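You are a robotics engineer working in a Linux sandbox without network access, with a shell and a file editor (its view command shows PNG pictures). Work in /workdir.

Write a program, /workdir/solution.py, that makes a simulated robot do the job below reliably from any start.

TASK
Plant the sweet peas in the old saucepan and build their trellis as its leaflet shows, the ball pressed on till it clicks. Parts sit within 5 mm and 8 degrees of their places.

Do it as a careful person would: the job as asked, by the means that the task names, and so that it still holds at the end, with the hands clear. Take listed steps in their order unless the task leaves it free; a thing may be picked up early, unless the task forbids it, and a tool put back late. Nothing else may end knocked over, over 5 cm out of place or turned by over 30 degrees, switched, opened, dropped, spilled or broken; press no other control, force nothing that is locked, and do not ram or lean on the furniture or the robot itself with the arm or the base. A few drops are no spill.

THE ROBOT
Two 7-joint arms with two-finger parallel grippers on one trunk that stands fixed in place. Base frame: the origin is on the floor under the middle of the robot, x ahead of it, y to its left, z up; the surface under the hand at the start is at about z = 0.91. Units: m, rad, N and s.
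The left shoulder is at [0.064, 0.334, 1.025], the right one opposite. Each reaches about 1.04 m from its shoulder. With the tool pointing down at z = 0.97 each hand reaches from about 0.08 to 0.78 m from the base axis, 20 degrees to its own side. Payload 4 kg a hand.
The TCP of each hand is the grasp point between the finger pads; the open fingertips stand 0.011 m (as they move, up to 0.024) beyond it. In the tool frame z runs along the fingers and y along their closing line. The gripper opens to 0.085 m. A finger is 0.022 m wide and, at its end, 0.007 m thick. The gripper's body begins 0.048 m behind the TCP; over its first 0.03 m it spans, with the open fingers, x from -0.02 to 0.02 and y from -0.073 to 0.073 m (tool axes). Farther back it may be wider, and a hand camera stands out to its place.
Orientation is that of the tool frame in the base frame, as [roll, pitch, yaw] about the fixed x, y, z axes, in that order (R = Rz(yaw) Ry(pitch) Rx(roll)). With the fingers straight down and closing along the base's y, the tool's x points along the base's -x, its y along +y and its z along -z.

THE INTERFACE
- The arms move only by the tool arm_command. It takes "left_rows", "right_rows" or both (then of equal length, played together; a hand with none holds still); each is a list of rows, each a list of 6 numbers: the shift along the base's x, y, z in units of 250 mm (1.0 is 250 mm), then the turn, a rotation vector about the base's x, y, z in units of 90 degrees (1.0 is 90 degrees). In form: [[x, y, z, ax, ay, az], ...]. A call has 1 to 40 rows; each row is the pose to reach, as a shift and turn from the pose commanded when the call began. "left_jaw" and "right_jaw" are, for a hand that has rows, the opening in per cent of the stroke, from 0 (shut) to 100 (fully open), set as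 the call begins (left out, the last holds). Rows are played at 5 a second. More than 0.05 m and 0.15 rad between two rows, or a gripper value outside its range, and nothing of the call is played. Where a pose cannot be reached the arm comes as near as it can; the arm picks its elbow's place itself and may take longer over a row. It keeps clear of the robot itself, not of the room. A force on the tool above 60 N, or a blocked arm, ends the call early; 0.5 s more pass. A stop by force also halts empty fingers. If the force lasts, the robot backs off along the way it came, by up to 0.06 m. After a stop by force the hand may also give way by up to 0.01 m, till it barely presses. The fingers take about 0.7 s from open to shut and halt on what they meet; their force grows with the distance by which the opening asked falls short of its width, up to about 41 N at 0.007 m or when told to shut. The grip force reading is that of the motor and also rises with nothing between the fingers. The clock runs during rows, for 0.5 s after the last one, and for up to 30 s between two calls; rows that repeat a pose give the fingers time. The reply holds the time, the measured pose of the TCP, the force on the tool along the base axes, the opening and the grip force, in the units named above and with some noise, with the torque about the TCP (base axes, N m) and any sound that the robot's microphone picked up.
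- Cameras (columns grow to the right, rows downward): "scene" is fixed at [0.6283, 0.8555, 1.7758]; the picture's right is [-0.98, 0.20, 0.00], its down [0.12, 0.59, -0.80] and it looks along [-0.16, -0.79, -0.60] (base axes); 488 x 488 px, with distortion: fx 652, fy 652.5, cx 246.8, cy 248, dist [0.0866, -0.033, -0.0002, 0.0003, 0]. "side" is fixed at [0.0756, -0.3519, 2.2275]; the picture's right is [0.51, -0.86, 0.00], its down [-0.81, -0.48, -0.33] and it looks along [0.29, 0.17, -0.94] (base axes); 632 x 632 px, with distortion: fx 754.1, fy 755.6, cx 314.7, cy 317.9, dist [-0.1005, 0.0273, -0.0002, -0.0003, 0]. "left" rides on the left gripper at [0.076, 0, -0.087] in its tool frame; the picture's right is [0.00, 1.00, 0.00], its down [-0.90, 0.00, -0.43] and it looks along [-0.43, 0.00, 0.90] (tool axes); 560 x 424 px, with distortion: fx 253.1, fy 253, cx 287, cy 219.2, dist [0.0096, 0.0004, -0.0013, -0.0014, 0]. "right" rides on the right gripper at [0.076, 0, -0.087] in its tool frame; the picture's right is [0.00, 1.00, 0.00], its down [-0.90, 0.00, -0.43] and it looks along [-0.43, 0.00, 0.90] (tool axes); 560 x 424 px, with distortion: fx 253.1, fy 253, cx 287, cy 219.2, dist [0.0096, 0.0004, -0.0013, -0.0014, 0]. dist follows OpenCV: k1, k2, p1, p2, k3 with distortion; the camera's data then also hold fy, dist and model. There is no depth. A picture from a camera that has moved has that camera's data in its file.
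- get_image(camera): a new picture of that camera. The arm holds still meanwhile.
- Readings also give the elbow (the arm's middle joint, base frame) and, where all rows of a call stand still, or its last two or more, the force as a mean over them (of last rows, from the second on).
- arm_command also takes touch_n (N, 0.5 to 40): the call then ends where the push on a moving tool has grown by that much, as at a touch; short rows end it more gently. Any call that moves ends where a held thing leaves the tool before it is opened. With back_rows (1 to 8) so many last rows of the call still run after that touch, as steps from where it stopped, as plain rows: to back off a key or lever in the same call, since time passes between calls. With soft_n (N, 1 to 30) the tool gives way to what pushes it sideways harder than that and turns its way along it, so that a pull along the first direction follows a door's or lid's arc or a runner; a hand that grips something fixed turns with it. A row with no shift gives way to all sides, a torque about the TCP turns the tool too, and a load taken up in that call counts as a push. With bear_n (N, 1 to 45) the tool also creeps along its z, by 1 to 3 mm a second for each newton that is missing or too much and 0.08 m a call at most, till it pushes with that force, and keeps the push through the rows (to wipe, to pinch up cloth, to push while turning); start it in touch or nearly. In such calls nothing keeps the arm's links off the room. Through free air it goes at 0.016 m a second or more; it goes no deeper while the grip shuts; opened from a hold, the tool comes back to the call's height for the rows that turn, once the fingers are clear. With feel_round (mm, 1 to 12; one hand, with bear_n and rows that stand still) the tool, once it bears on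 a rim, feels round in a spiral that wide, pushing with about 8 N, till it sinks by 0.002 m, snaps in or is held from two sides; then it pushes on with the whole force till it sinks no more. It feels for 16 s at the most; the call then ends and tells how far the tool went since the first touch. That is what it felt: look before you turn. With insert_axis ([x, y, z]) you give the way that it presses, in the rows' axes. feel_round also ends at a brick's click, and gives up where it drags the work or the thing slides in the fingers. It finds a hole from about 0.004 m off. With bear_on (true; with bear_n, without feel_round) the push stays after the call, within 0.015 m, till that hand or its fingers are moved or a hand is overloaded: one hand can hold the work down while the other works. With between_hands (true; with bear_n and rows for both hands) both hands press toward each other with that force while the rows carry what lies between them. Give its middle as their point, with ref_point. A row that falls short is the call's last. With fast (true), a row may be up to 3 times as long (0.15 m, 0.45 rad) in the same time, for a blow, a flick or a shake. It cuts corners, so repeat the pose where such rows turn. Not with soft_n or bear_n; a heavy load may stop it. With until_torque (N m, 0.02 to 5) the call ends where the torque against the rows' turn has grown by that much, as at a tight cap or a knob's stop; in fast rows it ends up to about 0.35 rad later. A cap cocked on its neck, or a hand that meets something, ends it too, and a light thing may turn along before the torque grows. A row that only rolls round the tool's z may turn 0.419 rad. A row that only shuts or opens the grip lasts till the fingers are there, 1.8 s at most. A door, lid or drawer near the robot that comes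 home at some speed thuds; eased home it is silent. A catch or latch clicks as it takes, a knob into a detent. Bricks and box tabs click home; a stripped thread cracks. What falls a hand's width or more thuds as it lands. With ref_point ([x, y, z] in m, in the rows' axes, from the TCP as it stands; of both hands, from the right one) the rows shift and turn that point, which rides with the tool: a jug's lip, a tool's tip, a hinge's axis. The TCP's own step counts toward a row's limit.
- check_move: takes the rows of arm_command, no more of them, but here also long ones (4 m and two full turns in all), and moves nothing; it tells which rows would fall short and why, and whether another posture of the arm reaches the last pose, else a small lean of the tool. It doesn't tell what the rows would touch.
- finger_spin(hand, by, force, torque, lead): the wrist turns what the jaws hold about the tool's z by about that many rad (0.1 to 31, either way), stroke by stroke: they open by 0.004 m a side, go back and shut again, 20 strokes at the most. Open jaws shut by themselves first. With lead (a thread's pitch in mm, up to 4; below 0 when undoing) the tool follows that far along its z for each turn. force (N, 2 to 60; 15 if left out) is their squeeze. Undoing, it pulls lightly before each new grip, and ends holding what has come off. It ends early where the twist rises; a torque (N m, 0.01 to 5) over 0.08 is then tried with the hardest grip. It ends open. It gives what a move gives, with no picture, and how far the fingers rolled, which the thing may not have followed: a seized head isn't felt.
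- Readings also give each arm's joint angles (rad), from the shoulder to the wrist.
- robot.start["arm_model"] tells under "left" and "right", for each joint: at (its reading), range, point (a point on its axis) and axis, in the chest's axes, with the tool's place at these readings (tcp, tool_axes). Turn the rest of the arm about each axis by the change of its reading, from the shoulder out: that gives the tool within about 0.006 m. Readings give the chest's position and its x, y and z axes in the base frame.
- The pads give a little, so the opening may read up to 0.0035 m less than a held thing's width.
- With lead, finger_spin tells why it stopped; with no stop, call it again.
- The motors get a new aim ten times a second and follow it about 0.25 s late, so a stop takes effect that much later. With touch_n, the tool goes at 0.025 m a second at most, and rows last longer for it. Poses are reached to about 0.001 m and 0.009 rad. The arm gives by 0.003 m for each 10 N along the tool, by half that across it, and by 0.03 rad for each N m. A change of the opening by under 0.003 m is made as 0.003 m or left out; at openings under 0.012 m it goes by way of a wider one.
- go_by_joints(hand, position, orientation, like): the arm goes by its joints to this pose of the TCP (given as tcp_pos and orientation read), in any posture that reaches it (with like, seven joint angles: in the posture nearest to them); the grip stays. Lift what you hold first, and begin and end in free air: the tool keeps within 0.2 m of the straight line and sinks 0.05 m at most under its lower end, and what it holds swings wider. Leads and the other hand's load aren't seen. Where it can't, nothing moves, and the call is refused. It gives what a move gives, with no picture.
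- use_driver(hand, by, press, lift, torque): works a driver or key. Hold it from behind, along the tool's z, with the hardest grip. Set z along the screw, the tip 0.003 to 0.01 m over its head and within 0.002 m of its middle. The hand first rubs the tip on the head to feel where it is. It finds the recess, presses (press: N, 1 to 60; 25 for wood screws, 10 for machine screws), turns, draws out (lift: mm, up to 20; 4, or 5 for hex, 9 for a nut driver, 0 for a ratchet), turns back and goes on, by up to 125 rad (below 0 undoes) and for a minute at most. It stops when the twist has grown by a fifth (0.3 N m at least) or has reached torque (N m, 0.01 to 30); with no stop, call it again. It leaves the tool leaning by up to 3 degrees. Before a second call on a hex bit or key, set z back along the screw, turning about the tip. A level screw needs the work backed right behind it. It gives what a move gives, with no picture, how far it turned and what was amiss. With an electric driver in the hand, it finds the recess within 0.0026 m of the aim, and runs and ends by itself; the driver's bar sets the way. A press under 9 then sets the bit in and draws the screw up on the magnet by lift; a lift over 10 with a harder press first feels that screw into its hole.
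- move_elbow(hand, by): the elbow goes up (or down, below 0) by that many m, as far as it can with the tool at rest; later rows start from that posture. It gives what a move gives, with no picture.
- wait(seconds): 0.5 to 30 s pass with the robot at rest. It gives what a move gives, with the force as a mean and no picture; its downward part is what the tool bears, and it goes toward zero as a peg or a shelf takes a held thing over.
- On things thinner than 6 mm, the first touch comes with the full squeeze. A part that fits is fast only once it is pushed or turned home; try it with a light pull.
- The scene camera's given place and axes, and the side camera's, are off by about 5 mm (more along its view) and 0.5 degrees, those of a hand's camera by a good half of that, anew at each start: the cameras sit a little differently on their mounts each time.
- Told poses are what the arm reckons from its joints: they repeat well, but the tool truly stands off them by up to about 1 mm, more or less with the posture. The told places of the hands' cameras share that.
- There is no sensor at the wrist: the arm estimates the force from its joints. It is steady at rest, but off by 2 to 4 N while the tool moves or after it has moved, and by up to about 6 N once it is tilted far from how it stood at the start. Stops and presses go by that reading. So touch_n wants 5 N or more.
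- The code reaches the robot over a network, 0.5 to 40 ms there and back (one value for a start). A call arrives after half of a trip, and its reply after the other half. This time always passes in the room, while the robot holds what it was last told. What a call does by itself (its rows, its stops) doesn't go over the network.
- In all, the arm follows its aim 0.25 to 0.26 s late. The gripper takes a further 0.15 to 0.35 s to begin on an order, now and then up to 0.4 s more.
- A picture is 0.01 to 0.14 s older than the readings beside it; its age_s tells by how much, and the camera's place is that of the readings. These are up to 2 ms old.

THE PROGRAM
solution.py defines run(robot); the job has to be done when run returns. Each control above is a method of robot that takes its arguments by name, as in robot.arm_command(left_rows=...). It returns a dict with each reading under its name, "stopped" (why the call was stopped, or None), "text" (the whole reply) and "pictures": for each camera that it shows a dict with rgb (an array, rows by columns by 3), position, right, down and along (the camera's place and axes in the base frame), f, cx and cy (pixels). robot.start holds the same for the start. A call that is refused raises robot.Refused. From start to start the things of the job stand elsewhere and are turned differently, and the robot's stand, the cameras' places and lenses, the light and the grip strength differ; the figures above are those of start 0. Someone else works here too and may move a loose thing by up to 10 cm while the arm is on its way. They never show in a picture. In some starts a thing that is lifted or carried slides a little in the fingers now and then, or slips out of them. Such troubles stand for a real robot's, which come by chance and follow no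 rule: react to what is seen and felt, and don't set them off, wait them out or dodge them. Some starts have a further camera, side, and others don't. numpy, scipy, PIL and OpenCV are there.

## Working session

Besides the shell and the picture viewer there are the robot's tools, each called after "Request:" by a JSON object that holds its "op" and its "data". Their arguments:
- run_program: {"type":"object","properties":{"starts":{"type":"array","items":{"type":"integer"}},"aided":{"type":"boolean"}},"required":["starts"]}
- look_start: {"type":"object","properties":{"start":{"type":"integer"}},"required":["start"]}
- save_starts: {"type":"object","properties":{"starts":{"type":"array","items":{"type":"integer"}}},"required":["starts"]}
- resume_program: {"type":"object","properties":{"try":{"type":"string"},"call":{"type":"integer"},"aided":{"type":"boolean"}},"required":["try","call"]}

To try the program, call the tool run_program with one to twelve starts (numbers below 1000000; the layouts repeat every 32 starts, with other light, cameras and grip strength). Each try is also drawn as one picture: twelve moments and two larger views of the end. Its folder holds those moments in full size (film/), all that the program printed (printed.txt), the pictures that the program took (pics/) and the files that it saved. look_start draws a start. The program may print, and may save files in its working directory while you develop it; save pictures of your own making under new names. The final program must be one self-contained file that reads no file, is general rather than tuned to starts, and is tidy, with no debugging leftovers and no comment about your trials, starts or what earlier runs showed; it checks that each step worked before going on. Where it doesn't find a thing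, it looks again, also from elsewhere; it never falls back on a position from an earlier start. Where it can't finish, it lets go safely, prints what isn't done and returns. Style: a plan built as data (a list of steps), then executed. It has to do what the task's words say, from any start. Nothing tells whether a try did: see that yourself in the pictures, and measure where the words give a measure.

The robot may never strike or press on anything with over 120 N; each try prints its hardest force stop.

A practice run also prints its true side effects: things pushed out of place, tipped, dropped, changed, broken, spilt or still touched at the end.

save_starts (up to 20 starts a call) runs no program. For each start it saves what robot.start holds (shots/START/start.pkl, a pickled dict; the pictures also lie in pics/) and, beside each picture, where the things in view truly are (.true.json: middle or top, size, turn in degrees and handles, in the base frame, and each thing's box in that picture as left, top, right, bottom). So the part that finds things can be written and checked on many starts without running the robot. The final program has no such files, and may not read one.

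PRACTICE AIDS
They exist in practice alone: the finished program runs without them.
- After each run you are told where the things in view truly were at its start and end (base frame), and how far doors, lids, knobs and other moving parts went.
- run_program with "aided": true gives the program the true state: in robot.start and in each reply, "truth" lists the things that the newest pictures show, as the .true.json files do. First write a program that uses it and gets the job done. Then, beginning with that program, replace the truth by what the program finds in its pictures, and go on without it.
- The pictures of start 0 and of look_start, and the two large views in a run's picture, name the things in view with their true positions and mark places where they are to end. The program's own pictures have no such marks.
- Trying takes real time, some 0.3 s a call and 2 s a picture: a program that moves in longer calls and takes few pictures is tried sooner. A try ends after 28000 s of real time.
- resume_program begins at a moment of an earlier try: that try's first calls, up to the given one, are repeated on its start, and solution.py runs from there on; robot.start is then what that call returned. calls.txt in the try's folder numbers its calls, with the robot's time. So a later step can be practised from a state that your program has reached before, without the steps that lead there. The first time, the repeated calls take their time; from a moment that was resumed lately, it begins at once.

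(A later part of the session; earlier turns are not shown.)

```bash
cd /workdir; cat tmp/dry.sh tmp/drysum.sh; cat src/a_geometry.py src/b_shapes.py src/g_plan.py
```

```text
#!/bin/bash
cd /workdir/tmp; export OMP_NUM_THREADS=1 OPENBLAS_NUM_THREADS=1
python -u fake.py $(seq 0 2 ${1:-27}) > f1.txt 2>&1 &
python -u fake.py $(seq 1 2 ${1:-27}) > f2.txt 2>&1 &
wait
cd /workdir/tmp; grep -h "==\|total\|TROUBLE\|aside 1\|lee 0\.\|!!\|Step\|Error\|left out\|second" f1.txt f2.txt | sed 's/  */ /g; s/wall.*//' | cut -c1-170 | paste -sd' ' | sed 's/== /\n/g' | cut -c1-330 | sort -n
"""Plant the sweet peas in the saucepan and build their trellis, as the leaflet shows.

The hand cameras find each part by fitting its outline. A small planner picks the
hand, the grip and the arm's posture. One hand carries the part while both cameras
line it up with its place. Lengths are in m, poses are 4 x 4 matrices.
"""
import re
import warnings
from contextlib import suppress
from dataclasses import dataclass, field
from functools import partial
from itertools import product

import cv2
import numpy as np
from scipy.spatial import ConvexHull, cKDTree
from scipy.spatial.distance import cdist
from scipy.spatial.transform import Rotation

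HANDS = ("left", "right")
SIDES = {"left": 1, "right": -1}
X, Y, Z = np.eye(3)
TABLE = 0.91


class Trouble(Exception):
    """Something did not go as planned; the step may be tried again."""


class NoRoom(Trouble):
    """There is no place or no way for an arm."""


class Moved(Trouble):
    """Something is not where it was, so the way has to be planned anew."""


class Slipped(Trouble):
    """The held part has left the fingers."""


# ---------------------------------------------------------------- geometry

def unit(v):
    return v / np.linalg.norm(v, axis=-1, keepdims=True)


def turns(axis, angles):
    """Rotation matrices about one axis, for one angle or many (rad)."""
    x, y, z = axis
    k = np.array([[0, -z, y], [z, 0, -x], [-y, x, 0.0]])
    a = np.asarray(angles)[..., None, None]
    return np.eye(3) + np.sin(a) * k + (1 - np.cos(a)) * (k @ k)


def pose(position=(0, 0, 0), rotation=np.eye(3)):
    result = np.eye(4)
    result[:3, :3], result[:3, 3] = rotation, position
    return result


def turn(axis, degrees):
    return pose(rotation=turns(axis, np.radians(degrees)))


def twist(six):
    """The pose of a shift and a rotation vector."""
    return pose(six[:3], Rotation.from_rotvec(six[3:]).as_matrix())


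def inverse(frame):
    return np.linalg.inv(frame)


def place(frame, points):
    return np.asarray(points) @ frame[:3, :3].T + frame[:3, 3]


def difference(start, end):
    """The shift and the rotation vector from one pose to another, in base axes."""
    turned = Rotation.from_matrix(end[:3, :3] @ start[:3, :3].T)
    return np.r_[end[:3, 3] - start[:3, 3], turned.as_rotvec()]


def between(start, end, share):
    step = difference(start, end) * share
    return pose(start[:3, 3] + step[:3], twist(step)[:3, :3] @ start[:3, :3])


def shifted(frame, offset):
    return pose(offset) @ frame


def polar(radius, degrees, height=0.0):
    a = np.radians(degrees)
    return np.array([radius * np.cos(a), radius * np.sin(a), height])


def heading(v):
    return np.degrees(np.arctan2(v[1], v[0]))


def pointing(azimuth, tilt, camera_above):
    """The tool turned to an azimuth and tilted that far from straight down."""
    return turn(Z, azimuth) @ turn(Y, 180 - tilt) @ turn(Z, 180 * camera_above)


# ---------------------------------------------------------------- shapes

def lathe(profile, foot=(0, 0, 0)):
    """Corners of an upright round body with this profile of (radius, height)."""
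    return np.array([polar(r, a, z) for r, z in profile for a in range(0, 360, 12)]) + foot


def block(low, high):
    return np.array(list(product(*zip(low, high))), float)


def tube(path, radius):
    """Convex pieces of a round bar along a path."""
    path = np.array(path)
    tangents = unit(np.gradient(path, axis=0))
    side = unit(np.cross(tangents[0], tangents[len(path) // 2]))
    rings = [p + radius * turns(t, np.arange(16) * np.pi / 8) @ side for p, t in zip(path, tangents)]
    return [np.vstack(pair) for pair in zip(rings, rings[1:])]


def thin_out(points, cell):
    return points[np.unique(np.floor(points / cell).astype(int), axis=0, return_index=True)[1]]


class Shape:
    """A rigid body as convex pieces, each (colour, corners); a colour of None is not looked for."""

    def __init__(self, pieces, rough=1.0):
        self.pieces = [piece for piece in pieces if piece[0]]
        self.rough = rough
        skins = [(colour, self.skin(corners), corners.mean(0)) for colour, corners in pieces]
        self.cloud = thin_out(np.vstack([skin for _, skin, _ in skins]), 0.0025)
        self.sparse = thin_out(self.cloud, 0.009)
        self.tree = cKDTree(self.cloud)
        self.low, self.high = self.cloud.min(0), self.cloud.max(0)
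        self.middle = (self.low + self.high) / 2
        self.inner = {}
        for colour, skin, middle in skins:
            if colour:
                self.inner.setdefault(colour, []).append(middle + 0.7 * (skin - middle))

    def moves(self, before, after):
        """How far the shape moves between two poses, where it moves the most."""
        return np.linalg.norm(place(after, self.sparse) - place(before, self.sparse), axis=1).max()

    @staticmethod
    def skin(corners):
        triangles = corners[ConvexHull(corners, qhull_options="QJ").simplices]
        areas = np.linalg.norm(np.cross(*(triangles[:, 1:] - triangles[:, :1]).transpose(1, 0, 2)), axis=1)
        random = np.random.default_rng(0)
        chosen = random.choice(len(triangles), int(areas.sum() / 6e-6) + 8, p=areas / areas.sum())
        return np.einsum("nk,nkd->nd", random.dirichlet([1, 1, 1], len(chosen)), triangles[chosen])


def pieces_of(placed):
    """The coloured pieces of several (shape, pose)."""
    return [(colour, place(frame, corners)) for shape, frame in placed for colour, corners in shape.pieces]


CIRCLE = 0.0645            # radius on which the canes stand
CANE_ANGLES = (0, 120, 240)
SOIL = 0.075               # heights in the pan, above the table
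RIM = 0.105
HOLE_DEPTH, SLOT_DEPTH, FERRULE_DEPTH, SOCKET_DEPTH = 0.035, 0.035, 0.06, 0.016
CANE_LENGTH, LABEL_LENGTH = 0.29, 0.095
LOW_BEAD, HIGH_BEAD = 0.148, 0.224
PEG_FOOT, PEG_TOP = 0.063, 0.076
BALL_RADIUS, BALL_NECK = 0.015, 0.0245
HOLES = [polar(0.040, a, SOIL) for a in (60, 300, 180)]
FERRULES = [polar(CIRCLE, a, SOIL) for a in CANE_ANGLES]
SLOT = np.array([-0.0638, -0.036, SOIL])
RACK_SLOTS = [pose((0, y, 0.005)) for y in (0.075, 0.025, -0.025, -0.075)]


def pan_wall():
    def stave(a):
        return np.array([polar(r, b, z) for r in (0.086, 0.0915) for b in (a, a + 15) for z in (SOIL, RIM)])
    return [(None, stave(a)) for a in range(0, 360, 15)]


def hoop(colour, sleeve):
    ring = tube([polar(CIRCLE, a, 0.008) for a in range(0, 361, 10)], 0.0035)
    sleeves = [lathe([(sleeve, 0), (sleeve, 0.016)], polar(CIRCLE, a)) for a in CANE_ANGLES]
    return Shape([(colour, piece) for piece in ring + sleeves])


def dome_leg(a, along):
    """A point on a leg of the dome, from the socket (0) to the hub (90)."""
    return polar(CIRCLE * np.cos(np.radians(along)), a, 0.023 + 0.034 * np.sin(np.radians(along)))


def dome():
    pieces = [lathe([(0.012, 0.050), (0.012, PEG_FOOT)]),
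              lathe([(0.004, PEG_FOOT), (0.004, PEG_TOP - 0.002), (0.0025, PEG_TOP)])]
    for a in CANE_ANGLES:
        pieces.append(lathe([(0.009, 0), (0.009, 0.021), (0.004, 0.025)], polar(CIRCLE, a)))
        pieces += tube([dome_leg(a, along) for along in range(0, 91, 10)], 0.0035)
    return Shape([("green", piece) for piece in pieces])


HANDLE = np.vstack([block((-0.011, 0.088, 0.068), (0.011, 0.089, 0.082)),
                    block((-0.011, 0.221, 0.090), (0.011, 0.223, 0.104))])
PAN = Shape([(None, lathe([(0.080, 0), (0.0915, 0.015), (0.0915, SOIL)])), (None, HANDLE)] + pan_wall())
SMALL_MARKS = Shape([("brass", lathe([(0.0086, -0.0002), (0.0086, 0)], p)) for p in FERRULES]
                    + [("black", block((-0.0028, -0.0084, -0.0002), (0.0028, 0.0084, 0)) + SLOT)])
ALL_MARKS = Shape(SMALL_MARKS.pieces + [("black", lathe([(0.0183, -0.0002), (0.0183, 0)], p)) for p in HOLES])
RACK = Shape([("wood", block((-0.04, -0.1, 0), (0.04, 0.1, 0.04)))], rough=3.0)
PLUG = lathe([(0.014, 0), (0.0165, 0.036)])
LEAVES = lathe([(0.014, 0.040), (0.019, 0.048), (0.018, 0.067), (0.010, 0.080)])
SEEDLING = Shape([(None, PLUG), ("green", LEAVES)], rough=5.0)
TOPPLED_SEEDLING = Shape([("brown", PLUG), ("green", LEAVES)], rough=4.0)
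LABEL = Shape([("white", block((-0.0022, -0.008, 0), (0.0022, 0.008, LABEL_LENGTH)))])
CANE = Shape([("straw", lathe([(0.002, 0), (0.005, 0.008), (0.005, LOW_BEAD - 0.005)])),
              ("straw", lathe([(0.00375, LOW_BEAD), (0.00375, CANE_LENGTH - 0.008), (0.0012, CANE_LENGTH)])),
              ("green", lathe([(0.005, LOW_BEAD - 0.006), (0.011, LOW_BEAD - 0.002), (0.011, LOW_BEAD)])),
              ("green", lathe([(0.004, HIGH_BEAD - 0.007), (0.0066, HIGH_BEAD - 0.003), (0.004, HIGH_BEAD)]))])
BLUE_HOOP = hoop("blue", 0.0122)
WHITE_HOOP = hoop("white", 0.0095)
DOME = dome()
BALL = Shape([("yellow", lathe([(BALL_RADIUS * np.cos(a), BALL_NECK + BALL_RADIUS * np.sin(a))
                                for a in np.radians(np.arange(-84, 85, 12))])),
              ("yellow", lathe([(0.009, 0), (0.009, 0.015)]))])



# ---------------------------------------------------------------- the plan

@dataclass
class Grip:
    """A way to hold a part: the tool's pose in the part's frame, the opening, and how little it is liked."""
    tool: np.ndarray
    width: float
    cost: float


def pinch(point, width, depth, cost, azimuth, tilt, camera_above, roll=0):
    """The grip whose fingertips reach that deep beyond a point of the part."""
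    tool = pose(point) @ pointing(azimuth, tilt, camera_above) @ turn(Z, roll)
    return Grip(tool @ pose((0, 0, depth - fingertip(width))), width, cost)


def seedling_grips():
    """By the leaves, best from straight above."""
    return [pinch((0, 0, 0.05), 0.038, 0.012, 0, 0, 0, False)] \
        + [pinch((0, 0, 0.052), 0.038, 0.007, tilt / 15, 0, tilt, above)
           for tilt, above in product((25, 50, 70), (0, 1))]


def label_grips():
    """By its edges, near the top; where it lies flat, with the fingers' corners; on an edge, by its faces."""
    grips = [pinch((0, 0, 0.083), 0.016, depth, abs(tilt - 45) / 40 + abs(askew) / 15 + above + (depth < 0.005) / 2,
                   askew, tilt, above)
             for depth, askew, tilt, above in product((0.007, 0.003), range(-35, 16, 5), range(26, 75, 6), (0, 1))]
    for height, tilt, above in product((0.088, 0.078, 0.055, 0.03), (45, 55, 65, 75, 90, 110), (0, 1)):
        corner = place(turn(Y, -tilt), 0.011 * X)
        point = (0.0016 - abs(corner[0]), 0, height - corner[2])
        cost = 7 + abs(tilt - 75) / 20 + above - 10 * height
        grips += [pinch(point, 0.016, 0, cost, 0, tilt, above),
                  pinch((0, 0, height), 0.0044, 0, cost + 2, 90, tilt, above)]
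    return grips


def cane_grips():
    """From a side, between the beads."""
    return [pinch((0, 0, 0.183), 0.008, depth, abs(tilt - 55) / 20 + 0.5 * above + (depth < 0.01), 0, tilt, above)
            for depth, tilt, above in product((0.011, 0.004), (45, 60, 75), (0, 1))]


def hoop_grips(sleeve):
    """By a sleeve, or else by the ring between two sleeves; the fingers close along a radius."""
    grips = [pinch(polar(CIRCLE, 0, 0.0125), sleeve, 0.003, abs(tilt - 50) / 20 + 0.3 * (not above), way, tilt, above)
             for way, tilt, above in product((90, -90), (30, 40, 50, 60, 68), (0, 1))]
    for a, way, tilt, above in product((30, 60, 90), (90, -90), (0, 20, 40), (0, 1)):
        point = polar(CIRCLE, a, 0.004 + 0.009 * np.sin(np.radians(tilt)))
        grips.append(pinch(point, 0.007, 0, 1.0, a + way, tilt, above))
    return grips


def dome_grips():
    """By a leg, from outside."""
    return [pinch(dome_leg(0, 55), 0.007, 0.01, abs(tilt - 45) / 20, 180, tilt, above)
            for tilt, above in product((30, 45, 60), (0, 1))]


def ball_grips():
    """Across its neck's line; the last ones serve to move it out of a tight spot."""
    grips = [pinch((0, 0, BALL_NECK), 0.03, depth, abs(tilt - 60) / 30 + abs(roll) / 30 + (depth < 0.008),
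                   0, tilt, above, roll)
             for depth, tilt, above, roll in product((0.008, 0.004), (45, 60, 75, 88), (0, 1), (0, -25, 25))]
    return grips + [pinch((0, 0, BALL_NECK), 0.03, 0.008, 3, 0, 90, 0)] \
        + [pinch((0, 0, 0.02), 0.0395, 0.008, 3, 0, 90, 0, roll) for roll in (-90, 90)]


def standing(height=0.0):
    return pose((0, 0, TABLE + height))


def lying(height, middle, tilt=90, roll=0):
    return standing(height) @ turn(Y, tilt) @ turn(Z, roll) @ pose((0, 0, -middle))


@dataclass(eq=False)
class Thing:
    name: str
    shape: Shape
    period: int            # degrees after which it is the same again; 0 if it is round
    rests: list            # how it is laid out, then how else it can come to rest
    grips: list = ()
    looks: Shape = None    # what the cameras look for, if not its shape
    frame: np.ndarray = None
    slot: np.ndarray = None    # its pose in the rack's frame, while it stands there
    placed: bool = False
    dead_ends: list = field(default_factory=list)   # (hand, posture) with no way to it, or none onward with it

    def __post_init__(self):
        self.looks = self.looks or self.shape

    def alike(self, spacing=15):
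        """The turns about its axis that leave it the same."""
        return [turn(Z, a) for a in range(0, 360, self.period or spacing)]


@dataclass
class Step:
    """Put one of the parts at its seat in the pan's frame; it meets its mates at the height of entry above that."""
    name: str
    parts: list
    mates: list
    seat: np.ndarray
    entry: float
    drop: float = -0.002   # the fingers let go that far above the seat; below 0, they feel for it
    nudge: float = 0.0012  # how far to a side it is tried where it catches
    snaps: bool = False
    watch_from: int = 40   # the elevation of the second camera (degrees)

    def entry_pose(self, pan):
        """Where the part has to be as it meets its mates."""
        nominal = pan.frame @ shifted(self.seat, self.entry * Z)
        if len(self.mates) == 3:
            tips = np.array([place(cane.frame, CANE_LENGTH * Z) for cane in self.mates])
            spokes = place(inverse(nominal), tips) - place(inverse(nominal), tips.mean(0))
            yaw = np.mean([(heading(spoke) + 60) % 120 - 60 for spoke in spokes])
            return pose(tips.mean(0), nominal[:3, :3]) @ turn(Z, yaw)
        return nominal if self.mates[0] is pan else self.mates[0].frame @ pose(PEG_TOP * Z)


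@dataclass
class Target:
    """Poses in which a part may arrive, how deep it sinks from there, and how high above them it is brought."""
    entries: list
    depth: float
    hover: float


def make_plan():
    """The things on the table, and the leaflet's steps."""
    pan = Thing("saucepan", PAN, 360, [standing()], looks=ALL_MARKS)
    rack = Thing("rack", RACK, 180, [standing()])
    seedlings = [Thing(f"seedling {n}", SEEDLING, 0, [standing(), lying(0.0165, 0.036, 88)], seedling_grips())
                 for n in (1, 2, 3)]
    label = Thing("label", LABEL, 360, [standing(0.005), lying(0.008, 0.047, roll=90), lying(0.0022, 0.047)],
                  label_grips())
    canes = [Thing(f"cane {n}", CANE, 0, [standing(0.005), lying(0.011, LOW_BEAD, 87)], cane_grips())
             for n in (1, 2, 3)]
    blue = Thing("blue hoop", BLUE_HOOP, 120, [standing()], hoop_grips(0.0244))
    white = Thing("white hoop", WHITE_HOOP, 120, [standing()], hoop_grips(0.0186))
    top = Thing("dome", DOME, 120, [standing()], dome_grips())
    ball = Thing("ball", BALL, 0, [lying(BALL_RADIUS, BALL_NECK), standing()], ball_grips())

    feet = SOIL - FERRULE_DEPTH
    dome_seat = feet + CANE_LENGTH - SOCKET_DEPTH
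    steps = [
        *(Step(f"plant seedling {n}", seedlings, [pan], pose(hole - HOLE_DEPTH * Z), HOLE_DEPTH,
               drop=0.002, nudge=0.003) for n, hole in enumerate(HOLES, 1)),
        Step("stand the label in its slot", [label], [pan], pose(SLOT - SLOT_DEPTH * Z), SLOT_DEPTH),
        *(Step(f"stand cane {n} in its ferrule", canes, [pan], pose(ferrule - FERRULE_DEPTH * Z), FERRULE_DEPTH,
               nudge=0.002) for n, ferrule in enumerate(FERRULES, 1)),
        Step("slide on the blue hoop", [blue], canes, pose((feet + LOW_BEAD) * Z), CANE_LENGTH - LOW_BEAD,
             watch_from=20),
        Step("slide on the white hoop", [white], canes, pose((feet + HIGH_BEAD) * Z), CANE_LENGTH - HIGH_BEAD,
             watch_from=50),
        Step("set the dome on the canes", [top], canes, pose(dome_seat * Z), SOCKET_DEPTH, watch_from=20),
        Step("press on the ball", [ball], [top], pose((dome_seat + PEG_FOOT) * Z), PEG_TOP - PEG_FOOT,
             snaps=True, watch_from=-5),
    ]
    return [pan, rack, *canes, label, blue, white, top, ball, *seedlings], steps
```

```bash
cd /workdir; cat src/i_job.py | sed -n 1,270p
```

```text
# ---------------------------------------------------------------- the job

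OPEN = 0.014              # how much wider than a part the fingers open
THIN = 0.006              # on less than this the fingers shut with their full force, which would shift the rack
LIFT = 0.05
SLIDE = 0.008             # a slide in the fingers that calls for a new plan; leaves do not tell a smaller one
TWIST = np.radians(15)    # a turn in the fingers that calls for one
BACK = pose((0, 0, -0.045))
LABEL_TWISTS = np.diff([0, 0, 5, -5, 10, -10, 0])     # degrees from one try to the next
TRIES, SAME_TROUBLES = 14, 5
# in the order in which they are tried: the leeway, and whether the part is put aside and taken anew
RESORTS = [(0, False), (0.002, False), (0, True), (0.004, False), (0.004, True)]


@dataclass
class Held:
    part: Thing
    hand: str
    in_tool: np.ndarray
    width: float
    slot: np.ndarray       # where it stood in the rack, if it did
    awkward: bool          # whether it has to be put aside and taken anew
    mishaps: int = 0
    doubts: set = field(default_factory=set)        # what has been given a second look on its way
    dead_ends: list = field(default_factory=list)   # postures to which no way was found


def is_near(route, posture):
    return travel(route, posture).min() < 0.6


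class Planner:
    """Chooses hands, grips and ways. A way is its cost and a list of tool poses."""

    def __init__(self, mover, room):
        self.mover, self.room = mover, room
        self.pan, self.rack = room.things[:2]

    def hand_gap(self, tools, at_tool, ignore=()):
        return self.room.gap(carry(along(tools, 0.012), at_tool), ignore).min()

    def exits(self, part, lift):
        """Lists of shifts that free a resting part: straight up or, from under something, to a side first."""
        points = place(part.frame, part.shape.cloud[::2])
        spheres = np.c_[points, np.full((len(points), 2), (0.003, self.room.leeway))]

        def free(shifts):
            frames = along([pose(shift) for shift in [0.004 * Z] + shifts], 0.004)[1:]
            return self.room.gap(carry(frames, spheres), [part]).min() > 0

        if part.slot is not None or part.frame[2, 3] > TABLE + 0.035 or free([lift * Z]):
            return [[lift * Z]]
        sides = [polar(distance, a, 0.004) for distance, a in product((0.015, 0.04, 0.07), range(0, 360, 30))]
        return [[side, side + lift * Z] for side in sides if free([side, side + lift * Z])][:5] or [[lift * Z]]

    def ways_to_take(self, part, grip, exits):
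        """Before the part, at it, and on till it is lifted."""
        opened, shut = hand_spheres(grip.width + OPEN), hand_spheres(grip.width)
        for same in part.alike():
            hold = part.frame @ same @ grip.tool
            if hold[2, 2] > 0.05 or self.room.gap(carry(hold[None], opened)) < 0:
                continue
            for shifts, before in product(exits, (hold @ BACK, shifted(hold, 0.07 * Z))):
                tools = [before, hold] + [shifted(hold, shift) for shift in shifts]
                spare = min(self.hand_gap(tools[:1], opened) - 0.002, self.hand_gap(tools[:2], opened),
                            self.hand_gap(tools[1:], shut, [part]))
                if spare > 0:
                    yield 150 * max(0.006 - spare, 0), tools
                    break

    def ways_to_put(self, part, in_tool, width, target):
        """High over the target, at its entry, seated, and let go."""
        opened, shut = hand_spheres(width + OPEN / 2), hand_spheres(width)
        for frame in target.entries:
            entry = frame @ inverse(in_tool)
            high, seated = shifted(entry, target.hover * Z), shifted(entry, -target.depth * Z)
            if seated[2, 2] > 0.65 or self.room.gap(carry(seated[None], opened), [part]) < 0:
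                continue
            spare = min(self.hand_gap([high], shut, [part]) - 0.002, self.hand_gap([high, seated], shut, [part]))
            stood, part.frame = part.frame, seated @ in_tool
            touching = min(self.hand_gap([seated], opened) - 0.0005, 0)
            for away in (seated @ BACK, shifted(seated, 0.07 * Z)):
                leaving = min(self.hand_gap([away], opened) - 0.002, self.hand_gap([seated, away], opened) - touching)
                if leaving > 0:
                    break
            part.frame = stood
            if min(spare, leaving) > 0:
                yield 150 * max(0.006 - min(spare, leaving), 0), [high, entry, seated, away]

    def with_routes(self, hand, ways):
        """(cost, tool poses, postures) for each posture in which an arm can go these ways."""
        options = []
        for cost, tools in ways:
            across = max(-SIDES[hand] * place(tools[1], -0.2 * Z)[1], 0)
            options += [(cost + 5 * across + 40 * max(0.03 - room, 0), tools, route)
                        for route, room in zip(*self.mover.routes(hand, tools))]
        return options

    def choose(self, part, target, lift, leeway):
        """The best hand, grip and way of taking a part such that it can be put at a target, or None."""
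        self.room.leeway, best = leeway, (np.inf,)
        exits = self.exits(part, lift)
        gentle = [grip for grip in part.grips if grip.width > THIN or part.slot is None]
        for grip in sorted(gentle, key=lambda grip: grip.cost):
            if grip.cost + 0.8 > best[0]:
                break
            takes = list(self.ways_to_take(part, grip, exits))
            puts = list(self.ways_to_put(part, inverse(grip.tool), grip.width, target)) if takes else []
            for hand in HANDS if puts else ():
                first = self.with_routes(hand, takes)
                second = self.with_routes(hand, puts) if first else []
                ends = np.array([route[0] for _, _, route in second])
                for cost, tools, route in first if second else ():
                    total = grip.cost + cost + 0.25 * travel(route[0], self.mover.posture(hand)) \
                        + np.min([option[0] for option in second] + 0.5 * travel(ends, route[-1])) \
                        + sum(1 + 2 * is_near(route, end) for used, end in part.dead_ends if used == hand)
                    best = min(best, (total, hand, grip, tools, route), key=lambda option: option[0])
        return best[1:] or None

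    def way_to_put(self, held, targets):
        """The best tool poses and postures for putting the held part at the first target that it can reach."""
        leeways = [leeway for leeway in LEEWAYS if leeway >= self.room.leeway]
        for target, self.room.leeway in ((target, leeway) for target in targets for leeway in leeways):
            options = self.with_routes(held.hand, self.ways_to_put(held.part, held.in_tool, held.width, target))
            if options:
                here = self.mover.posture(held.hand)
                costs = [cost + 0.5 * travel(route[0], here) + sum(2 * is_near(route, end) for end in held.dead_ends)
                         for cost, _, route in options]
                return options[np.argmin(costs)][1:]
        held.awkward = True
        raise NoRoom(f"the {held.part.name} cannot be put there as it is held")

    def in_pan(self, step, part):
        """The step's seat as a target."""
        entry, low = step.entry_pose(self.pan), step.mates[0] is self.pan
        return Target([entry @ same for same in part.alike()], step.entry - max(step.drop, 0), 0.06 if low else 0.035)

    def open_rests(self, part):
        """The ways in which a part can rest at the most open spot of the table."""
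        room = self.room
        spots = np.array(list(product(np.arange(max(0.28, room.back - 0.33), room.back - 0.13, 0.01),
                                      np.arange(room.wall + 0.14, room.wall + 0.66, 0.01))))
        others = np.vstack([place(t.frame, t.shape.sparse) for t in room.things
                            if t is not part and t.frame is not None])
        spot = spots[cKDTree(others[:, :2]).query(spots)[0].argmax()]
        frames = [turn(Z, yaw) @ rest for rest in (part.rests[1:] if part.shape in (CANE, LABEL) else part.rests[:1])
                  for yaw in range(0, 360 if rest[2, 2] < 0.9 else max(part.period, 1), 20)]
        return [shifted(frame, (*spot - place(frame, part.shape.middle)[:2], 0)) for frame in frames]

    @staticmethod
    def on_table(part, rests, leans=(np.eye(4),)):
        """These resting poses as a target; the part may arrive with a lean that it loses when let go."""
        entries = []
        for rest, same, lean in product(rests, part.alike(30), leans):
            frame = rest @ same @ lean
            foot = np.r_[place(frame, part.shape.middle)[:2], place(frame, part.shape.cloud)[:, 2].min()]
            entries.append(shifted(frame, (*place(rest, part.shape.middle)[:2], TABLE) - foot))
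        return Target(entries, 0.0, 0.06)

    def is_handy(self, part, rest, step):
        """Whether a part that rests like this can be taken straight to the step's seat."""
        stood, part.frame = part.frame, rest
        choice = self.choose(part, self.in_pan(step, part), LIFT, 0)
        part.frame = stood
        return choice is not None

    def asides(self, held, step):
        """Targets where the held part can wait (for a step, if one is given), the best first."""
        part, closing = held.part, held.in_tool[1, :3]
        if held.slot is not None:
            entry = self.rack.frame @ held.slot @ pose(SLOT_DEPTH * Z)
            yield Target([entry @ same for same in part.alike()], SLOT_DEPTH, 0.02)
        anyhow = self.open_rests(part)
        handy = [rest for rest in anyhow if step and self.is_handy(part, rest, step)]
        for lean, rests in product((0, 15, 30, 45, 60, 90), (handy, anyhow)):
            yield self.on_table(part, rests, [turn(closing, degrees) for degrees in {lean, -lean}])


class Gardener:
    """Carries out the steps."""

    def __init__(self, robot):
        self.room = Room()
        self.room.things, self.steps = make_plan()
        self.pan = self.room.things[0]
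        self.mover = Mover(robot, self.room)
        self.eyes = Eyes(self.mover, self.room)
        self.planner = Planner(self.mover, self.room)
        self.held = None

    def choose(self, step):
        """The part for a step and how to take it; also whether it has to be put aside and taken anew."""
        planner = self.planner
        parts = sorted((part for part in step.parts if not part.placed),
                       key=lambda part: np.linalg.norm((part.frame - self.pan.frame)[:2, 3]))
        for (leeway, aside), part in product(RESORTS, parts):
            target = planner.on_table(part, planner.open_rests(part)) if aside else planner.in_pan(step, part)
            to_entry = (step.entry_pose(self.pan) - part.frame)[:3, 3]
            stuck = np.linalg.norm(to_entry[:2]) < 0.015
            lift = max(LIFT + 0.015 * (part.shape is CANE), stuck * (to_entry[2] + 0.01))
            choice = planner.choose(part, target, lift, leeway)
            if choice:
                return (part, aside, *choice)
        if parts[0].shape is LABEL:        # it has its writing on both faces, so it may be turned round if need be
            parts[0].period = 180
        self.eyes.find_again(parts[0], [], fallen=True)
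        raise Trouble(f"no grip fits the {parts[0].name}")

    def take(self, step):
        """Pick up a part for this step."""
        mover = self.mover
        for _ in range(5):
            part, aside, hand, grip, tools, route = self.choose(step)
            mover.jaw(hand, grip.width + OPEN)
            try:
                mover.go(hand, route)
            except NoRoom:
                part.dead_ends.append((hand, route[0]))
                raise
            expected, views = part.frame, [mover.view(hand)]
            if not self.eyes.confirm(part, views, 0.0015):
                print(f"The {part.name} is not where it was; looking for it.")
                self.eyes.find_again(part, views + [mover.view(other(hand))])
                continue
            change = difference(tools[1], part.frame @ inverse(expected) @ tools[1])
            if np.linalg.norm(change[:3]) < 0.005:
                break
        else:
            raise Trouble(f"the {part.name} does not stay where it is seen")
        before, hold, *way_out = (shifted(tool, change[:3]) for tool in tools)
        mover.line(hand, before)
        may_wedge = part.shape is LABEL and part.frame[2, 2] > 0.9       # a full squeeze twists it in its slot
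        asked = grip.width - (0.0015 if may_wedge else 0.008 if part.shape is SEEDLING else grip.width)
        arrived = mover.feel(hand, hold, 0.025, 8) < 0.002
        if arrived:
            mover.jaw(hand, asked)
        if abs(mover.width(hand) - grip.width) > 0.004 or mover.width(hand) < asked + 0.0006:
            mover.jaw(hand, grip.width + OPEN)
            mover.line(hand, before)
            if part.frame[2, 3] < TABLE + 0.035:
                self.eyes.find_again(part, [mover.view(hand)], fallen=True)
            raise Trouble(f"the fingers did not {'close on' if arrived else 'get to'} the {part.name}")
        self.held = Held(part, hand, inverse(hold) @ part.frame, mover.width(hand), None if aside else part.slot, aside)
        mover.take_load(hand, load_spheres(part.shape, self.held.in_tool))
        part.frame = part.slot = None
        for tool in way_out:
            mover.line(hand, tool, speed=0.04)
        if may_wedge:
            mover.jaw(hand, 0)

    def observe(self, points, elevation, route):
        """Bring the other hand's camera to where it sees these points across the view of the holding hand's camera."""
        hand = self.held.hand
        own = heading(place(self.mover.tool(hand), CAMERA) - np.reshape(points, (-1, 3)).mean(0))

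        def dislike(azimuth, above):
            return abs(above - elevation) / 20 + 3 * np.cos(np.radians(azimuth - own)) ** 2

        self.mover.jaw(other(hand), STROKE)
        try:
            self.mover.aim_camera(other(hand), points, 0.24, dislike, np.vstack(self.mover.bulk(hand, route)))
        except NoRoom:
            print("The second camera finds no good place; going on with what it sees.")

    def pads(self):
        return self.mover.tool(self.held.hand) @ pose((fingertip(self.held.width) - 0.006) * Z)

    def measure(self, mates=(), half_hidden=False):
```

```bash
cd /workdir; cat src/i_job.py | sed -n 271,520p
```

```text
        """Find the held part and its mates in new pictures; returns its pose in the tool and if they were seen."""
        held, views = self.held, [self.mover.view(hand) for hand in HANDS]
        tool = self.mover.tool(held.hand)
        self.eyes.heed(views, *mates)
        part = in_fingers(held.part.shape, tool @ held.in_tool, self.pads())
        for view in views if part.shape is LABEL else ():
            view.free *= view.uncovered(np.array([[*place(part.frame, 0.1 * Z), 0.018]]))    # its top is in shadow
        if not half_hidden:
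            part = self.eyes.find_in_fingers(part.shape, self.pads(), part.frame, views)
        leaning = 0.002 if self.pan in mates else 0.015
        guesses = [Guess(mate.looks, mate.frame, (0.002, 0.002, 0.0005, leaning, leaning, 0.02)) for mate in mates]
        fit(guesses, views)
        fit([part] + guesses, views, FINE)
        seen = [(mate, guess) for mate, guess in zip(mates, guesses) if guess.quality > 0.25]
        missed = any(guess.quality < 0.15 and max(guess.count) > 40 for guess in guesses)
        for mate, guess in seen:
            mate.frame = guess.frame
        vague = part.shape is SEEDLING and part.shape.moves(tool @ held.in_tool, part.frame) < SLIDE
        in_tool = held.in_tool if vague or part.quality < 0.25 else inverse(tool) @ part.frame
        return in_tool, bool(seen) and not missed

    def check_grip(self, mates=()):
        """Measure, and plan anew if the part has slid in the fingers or its mates are not where they were."""
        (in_tool, seen), held = self.measure(mates), self.held
        tool, shape = self.mover.tool(held.hand), held.part.shape
        before, after = tool @ held.in_tool, tool @ in_tool
        held.in_tool, self.mover.loads[held.hand] = in_tool, load_spheres(shape, in_tool)
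        if shape.moves(before, after) > SLIDE or np.linalg.norm(difference(before, after)[3:]) > TWIST:
            sunk = (place(before, shape.sparse) - place(after, shape.sparse))[:, 2].max()
            self.mover.rise(held.hand, tool[2, 3] + sunk)
            raise Moved(f"the {held.part.name} has slid in the fingers")
        if mates and not seen and "pan" not in held.doubts:
            held.doubts.add("pan")
            self.eyes.check_pan(other(held.hand))
            raise Moved("the saucepan needed another look")

    def glance(self):
        """On the way, see with the holding hand's camera if the part is in place; if in doubt, fetch the other."""
        held, shape = self.held, self.held.part.shape
        if "grip" in held.doubts or "white" in shape.inner:
            return
        guess = in_fingers(shape, self.mover.tool(held.hand) @ held.in_tool, self.pads())
        fit([guess], [self.mover.view(held.hand)])
        if guess.quality < 0.35:
            held.doubts.add("grip")
            self.observe(place(guess.frame, shape.middle), 20, self.mover.posture(held.hand)[None])
            self.check_grip()
            raise Moved(f"the {held.part.name} needed another look")

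    def carry(self, targets):
        """Bring the held part over a target, with an eye on the grip; returns the way down and the arm's route."""
        held = self.held
        tools, route = self.planner.way_to_put(held, targets)
        try:
            self.mover.go(held.hand, route, lookout=self.glance)
        except NoRoom:
            held.awkward |= bool(held.dead_ends)
            held.dead_ends.append(route[0])
            held.part.dead_ends.append((held.hand, self.mover.posture(held.hand)))
            raise
        return tools, route

    def aim(self, step, height):
        """The tool's pose that brings the held part, with the least turn, to this height above its entry."""
        held = self.held
        entry, now = step.entry_pose(self.pan), self.mover.tool(held.hand) @ held.in_tool
        same = max(held.part.alike(1), key=lambda same: np.trace(now[:3, :3].T @ (entry @ same)[:3, :3]))
        return shifted(entry @ same @ inverse(held.in_tool), height * Z)

    def line_up(self, step):
        """Hold the part just above its entry, and correct that till the cameras agree."""
        for _ in range(4):
            self.mover.line(self.held.hand, self.aim(step, 0.01), speed=0.05)
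            self.check_grip(step.mates)
            if np.linalg.norm(difference(self.mover.tool(self.held.hand), self.aim(step, 0.01))[:2]) < 0.0012:
                break

    def insert(self, step):
        """Lower the part onto its seat; where it catches, look again and try a little turned or to the side."""
        mover, hand = self.mover, self.held.hand
        mover.snapped = False
        twists = LABEL_TWISTS if self.held.part.shape is LABEL and self.held.width > THIN else (0, 0)
        nudges = [polar(step.nudge, a) for a in (90, 270, 0, 180)]
        for degrees, nudge in [(degrees, np.zeros(3)) for degrees in twists] + [(0, nudge) for nudge in nudges]:
            self.held.in_tool = self.held.in_tool @ turn(Z, degrees)
            self.line_up(step)
            above, inside, seated = (shifted(self.aim(step, height), nudge)
                                     for height in (0.004, -0.007, step.drop - step.entry))
            mover.line(hand, above, speed=0.02)
            if mover.feel(hand, inside, 0.006) < 0.003:
                if step.snaps:
                    self.press(seated)
                else:
                    mover.feel(hand, seated, 0.02)
            if step.snaps and mover.snapped:
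                return
            in_tool, _ = self.measure(step.mates, half_hidden=step.mates[0] is self.pan)
            if not step.snaps and self.is_seated(step, self.held.part, mover.tool(hand) @ in_tool):
                self.held.in_tool = in_tool
                return
            height = (mover.tool(hand) - self.aim(step, -step.entry))[2, 3]
            mover.line(hand, shifted(mover.tool(hand), (step.entry + 0.004 - height) * Z), speed=0.02)
        raise Trouble(f"the {self.held.part.name} does not go into its place")

    def is_seated(self, step, part, frame):
        seat, middle = shifted(step.entry_pose(self.pan), -step.entry * Z), pose(part.shape.middle[2] * Z)
        misses = [difference(seat @ same @ middle, frame @ middle) for same in part.alike(2)]
        miss = min(misses, key=lambda miss: np.linalg.norm(miss[3:]))
        blur = 0.004 * (part.shape is SEEDLING)       # leaves tell a place only roughly
        return np.linalg.norm(miss[:3]) < 0.005 + blur and np.linalg.norm(miss[3:]) < np.radians(8)

    def press(self, seated):
        """Press the held part on, harder each time till it snaps, and ease off again."""
        mover, hand = self.mover, self.held.hand
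        for force in (18, 24, 30):
            goal = shifted(seated, -0.0009 * force * Z)
            if not mover.snapped and not mover.line(hand, goal, speed=0.008, touch_n=force):
                mover.line(hand, shifted(mover.tool(hand), (mover.tool(hand) - goal)[:3, 3]), speed=0.02)

    def let_go(self, away):
        """Open the fingers and draw them back by this much."""
        mover, held = self.mover, self.held
        mover.line(held.hand, shifted(mover.tool(held.hand), 0.001 * Z), speed=0.005)
        held.part.frame, self.held = mover.tool(held.hand) @ held.in_tool, None
        mover.take_load(held.hand, NO_LOAD)
        mover.jaw(held.hand, held.width + OPEN / 2)
        goal = shifted(mover.tool(held.hand), away)
        if mover.feel(held.hand, goal, 0.025, 8) > 0.01:
            mover.jaw(held.hand, held.width + 2 * OPEN)
            mover.feel(held.hand, goal, 0.025, 8)

    def put(self, step):
        """Bring the held part to its seat and leave it there."""
        (_, _, seated, away), route = self.carry([self.planner.in_pan(step, self.held.part)])
        meetings = [polar(CIRCLE, a) for a in CANE_ANGLES] if len(step.mates) == 3 else [0 * Z]
        points = place(step.entry_pose(self.pan), meetings)
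        self.observe(np.vstack([points, points + 0.015 * Z]), step.watch_from, route)
        self.check_grip(step.mates)
        self.insert(step)
        self.let_go((away - seated)[:3, 3])

    def put_aside(self, step=None):
        """Set the held part down, so that it can be taken anew."""
        mover, held = self.mover, self.held
        (_, entry, seated, away), _ = self.carry(self.planner.asides(held, step))
        mover.line(held.hand, shifted(entry, 0.015 * Z), speed=0.05)
        if mover.feel(held.hand, shifted(seated, -0.002 * Z), 0.015) > 0.015:
            mover.line(held.hand, shifted(entry, 0.03 * Z), speed=0.05)
            held.slot = None
            raise Trouble(f"the {held.part.name} met something as it was put aside")
        self.let_go((away - seated)[:3, 3])

    def put_down(self):
        """Lower the held part onto whatever is under it, and let go."""
        hand = self.held.hand
        if len(self.mover.loads[hand]):
            lowest = place(self.mover.tool(hand) @ self.held.in_tool, self.held.part.shape.cloud)[:, 2].min()
            self.mover.feel(hand, shifted(self.mover.tool(hand), (TABLE - lowest) * Z), 0.025)
        self.let_go(0.05 * Z)

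    def holds_faces(self):
        """When a grip has given way: whether the label has only turned, so that the fingers now hold its faces."""
        mover, held = self.mover, self.held
        if held.part.shape is not LABEL or held.width < THIN:
            return False
        mover.jaw(held.hand, 0)
        if not 0.003 < mover.width(held.hand) < THIN:
            return False
        held.in_tool = held.in_tool @ turn(Z, (heading(held.in_tool[1, :3]) + 90) % 180 - 90)
        held.width, held.part.period = mover.width(held.hand), 180
        mover.take_load(held.hand, load_spheres(LABEL, held.in_tool))
        return True

    def check(self, step, part, hand):
        """See where a part that has left a hand has come to rest; tells whether that is its seat."""
        seat = shifted(step.entry_pose(self.pan), -step.entry * Z)
        if np.linalg.norm((part.frame - seat)[:2, 3]) < 0.02:
            same = max(part.alike(1), key=lambda same: np.trace(part.frame[:3, :3].T @ (seat @ same)[:3, :3]))
            if self.eyes.find_at(part, [seat @ same, part.frame]):
                part.placed = self.is_seated(step, part, part.frame)
                if part.placed and part.shape is SEEDLING:
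                    self.pan.looks = SMALL_MARKS
                return part.placed
        self.eyes.find_again(part, [self.mover.view(hand)], fallen=True)
        return False

    def attempt(self, step):
        """Take a part, unless one is held, and put it in its seat or aside; tells whether the step is done."""
        self.eyes.find_missing(self.held and self.held.part)
        try:
            if not self.held:
                self.take(step)
            held = self.held
            if held.awkward:
                self.put_aside(step)
            else:
                self.put(step)
        except Slipped:
            held = self.held
            if self.holds_faces():
                raise Moved("the label has turned in the fingers") from None
            print(f"The {held.part.name} has slipped out of the fingers.")
            self.let_go(np.zeros(3))
        return self.check(step, held.part, held.hand)

    def carry_out(self, step):
        """Do one step, and set right what goes wrong on the way."""
        troubles = []
        for _ in range(TRIES):
            try:
                if self.attempt(step):
                    return
            except Moved as news:
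                print(f"Step '{step.name}': {news}.")
            except Trouble as trouble:
                print(f"Step '{step.name}': {trouble}.")
                troubles.append(str(trouble))
                if troubles.count(str(trouble)) == SAME_TROUBLES:
                    break
                if self.held:
                    self.held.mishaps += 1
                    self.held.awkward |= self.held.mishaps > 1 and self.held.part.shape is not LABEL
        raise Trouble(f"step '{step.name}' keeps failing")

    def clear_away(self):
        """Set down what is still held, and take both hands away from the work."""
        setting_down = [self.put_aside, self.put_aside, self.put_down]
        for action in setting_down + [partial(self.mover.park, hand) for hand in HANDS]:
            try:
                if self.held or action not in setting_down:
                    action()
            except Trouble as trouble:
                print(f"While clearing away: {trouble}.")

    def work(self):
        left = list(self.steps)
        try:
            self.eyes.survey()
            while left:
                self.carry_out(left[0])
                left.pop(0)
        except Trouble as trouble:
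            print(f"Giving up: {trouble}.")
        self.clear_away()
        print("Not done: " + "; ".join(step.name for step in left) + "." if left else "All steps are done.")


def run(robot):
    Gardener(robot).work()
```

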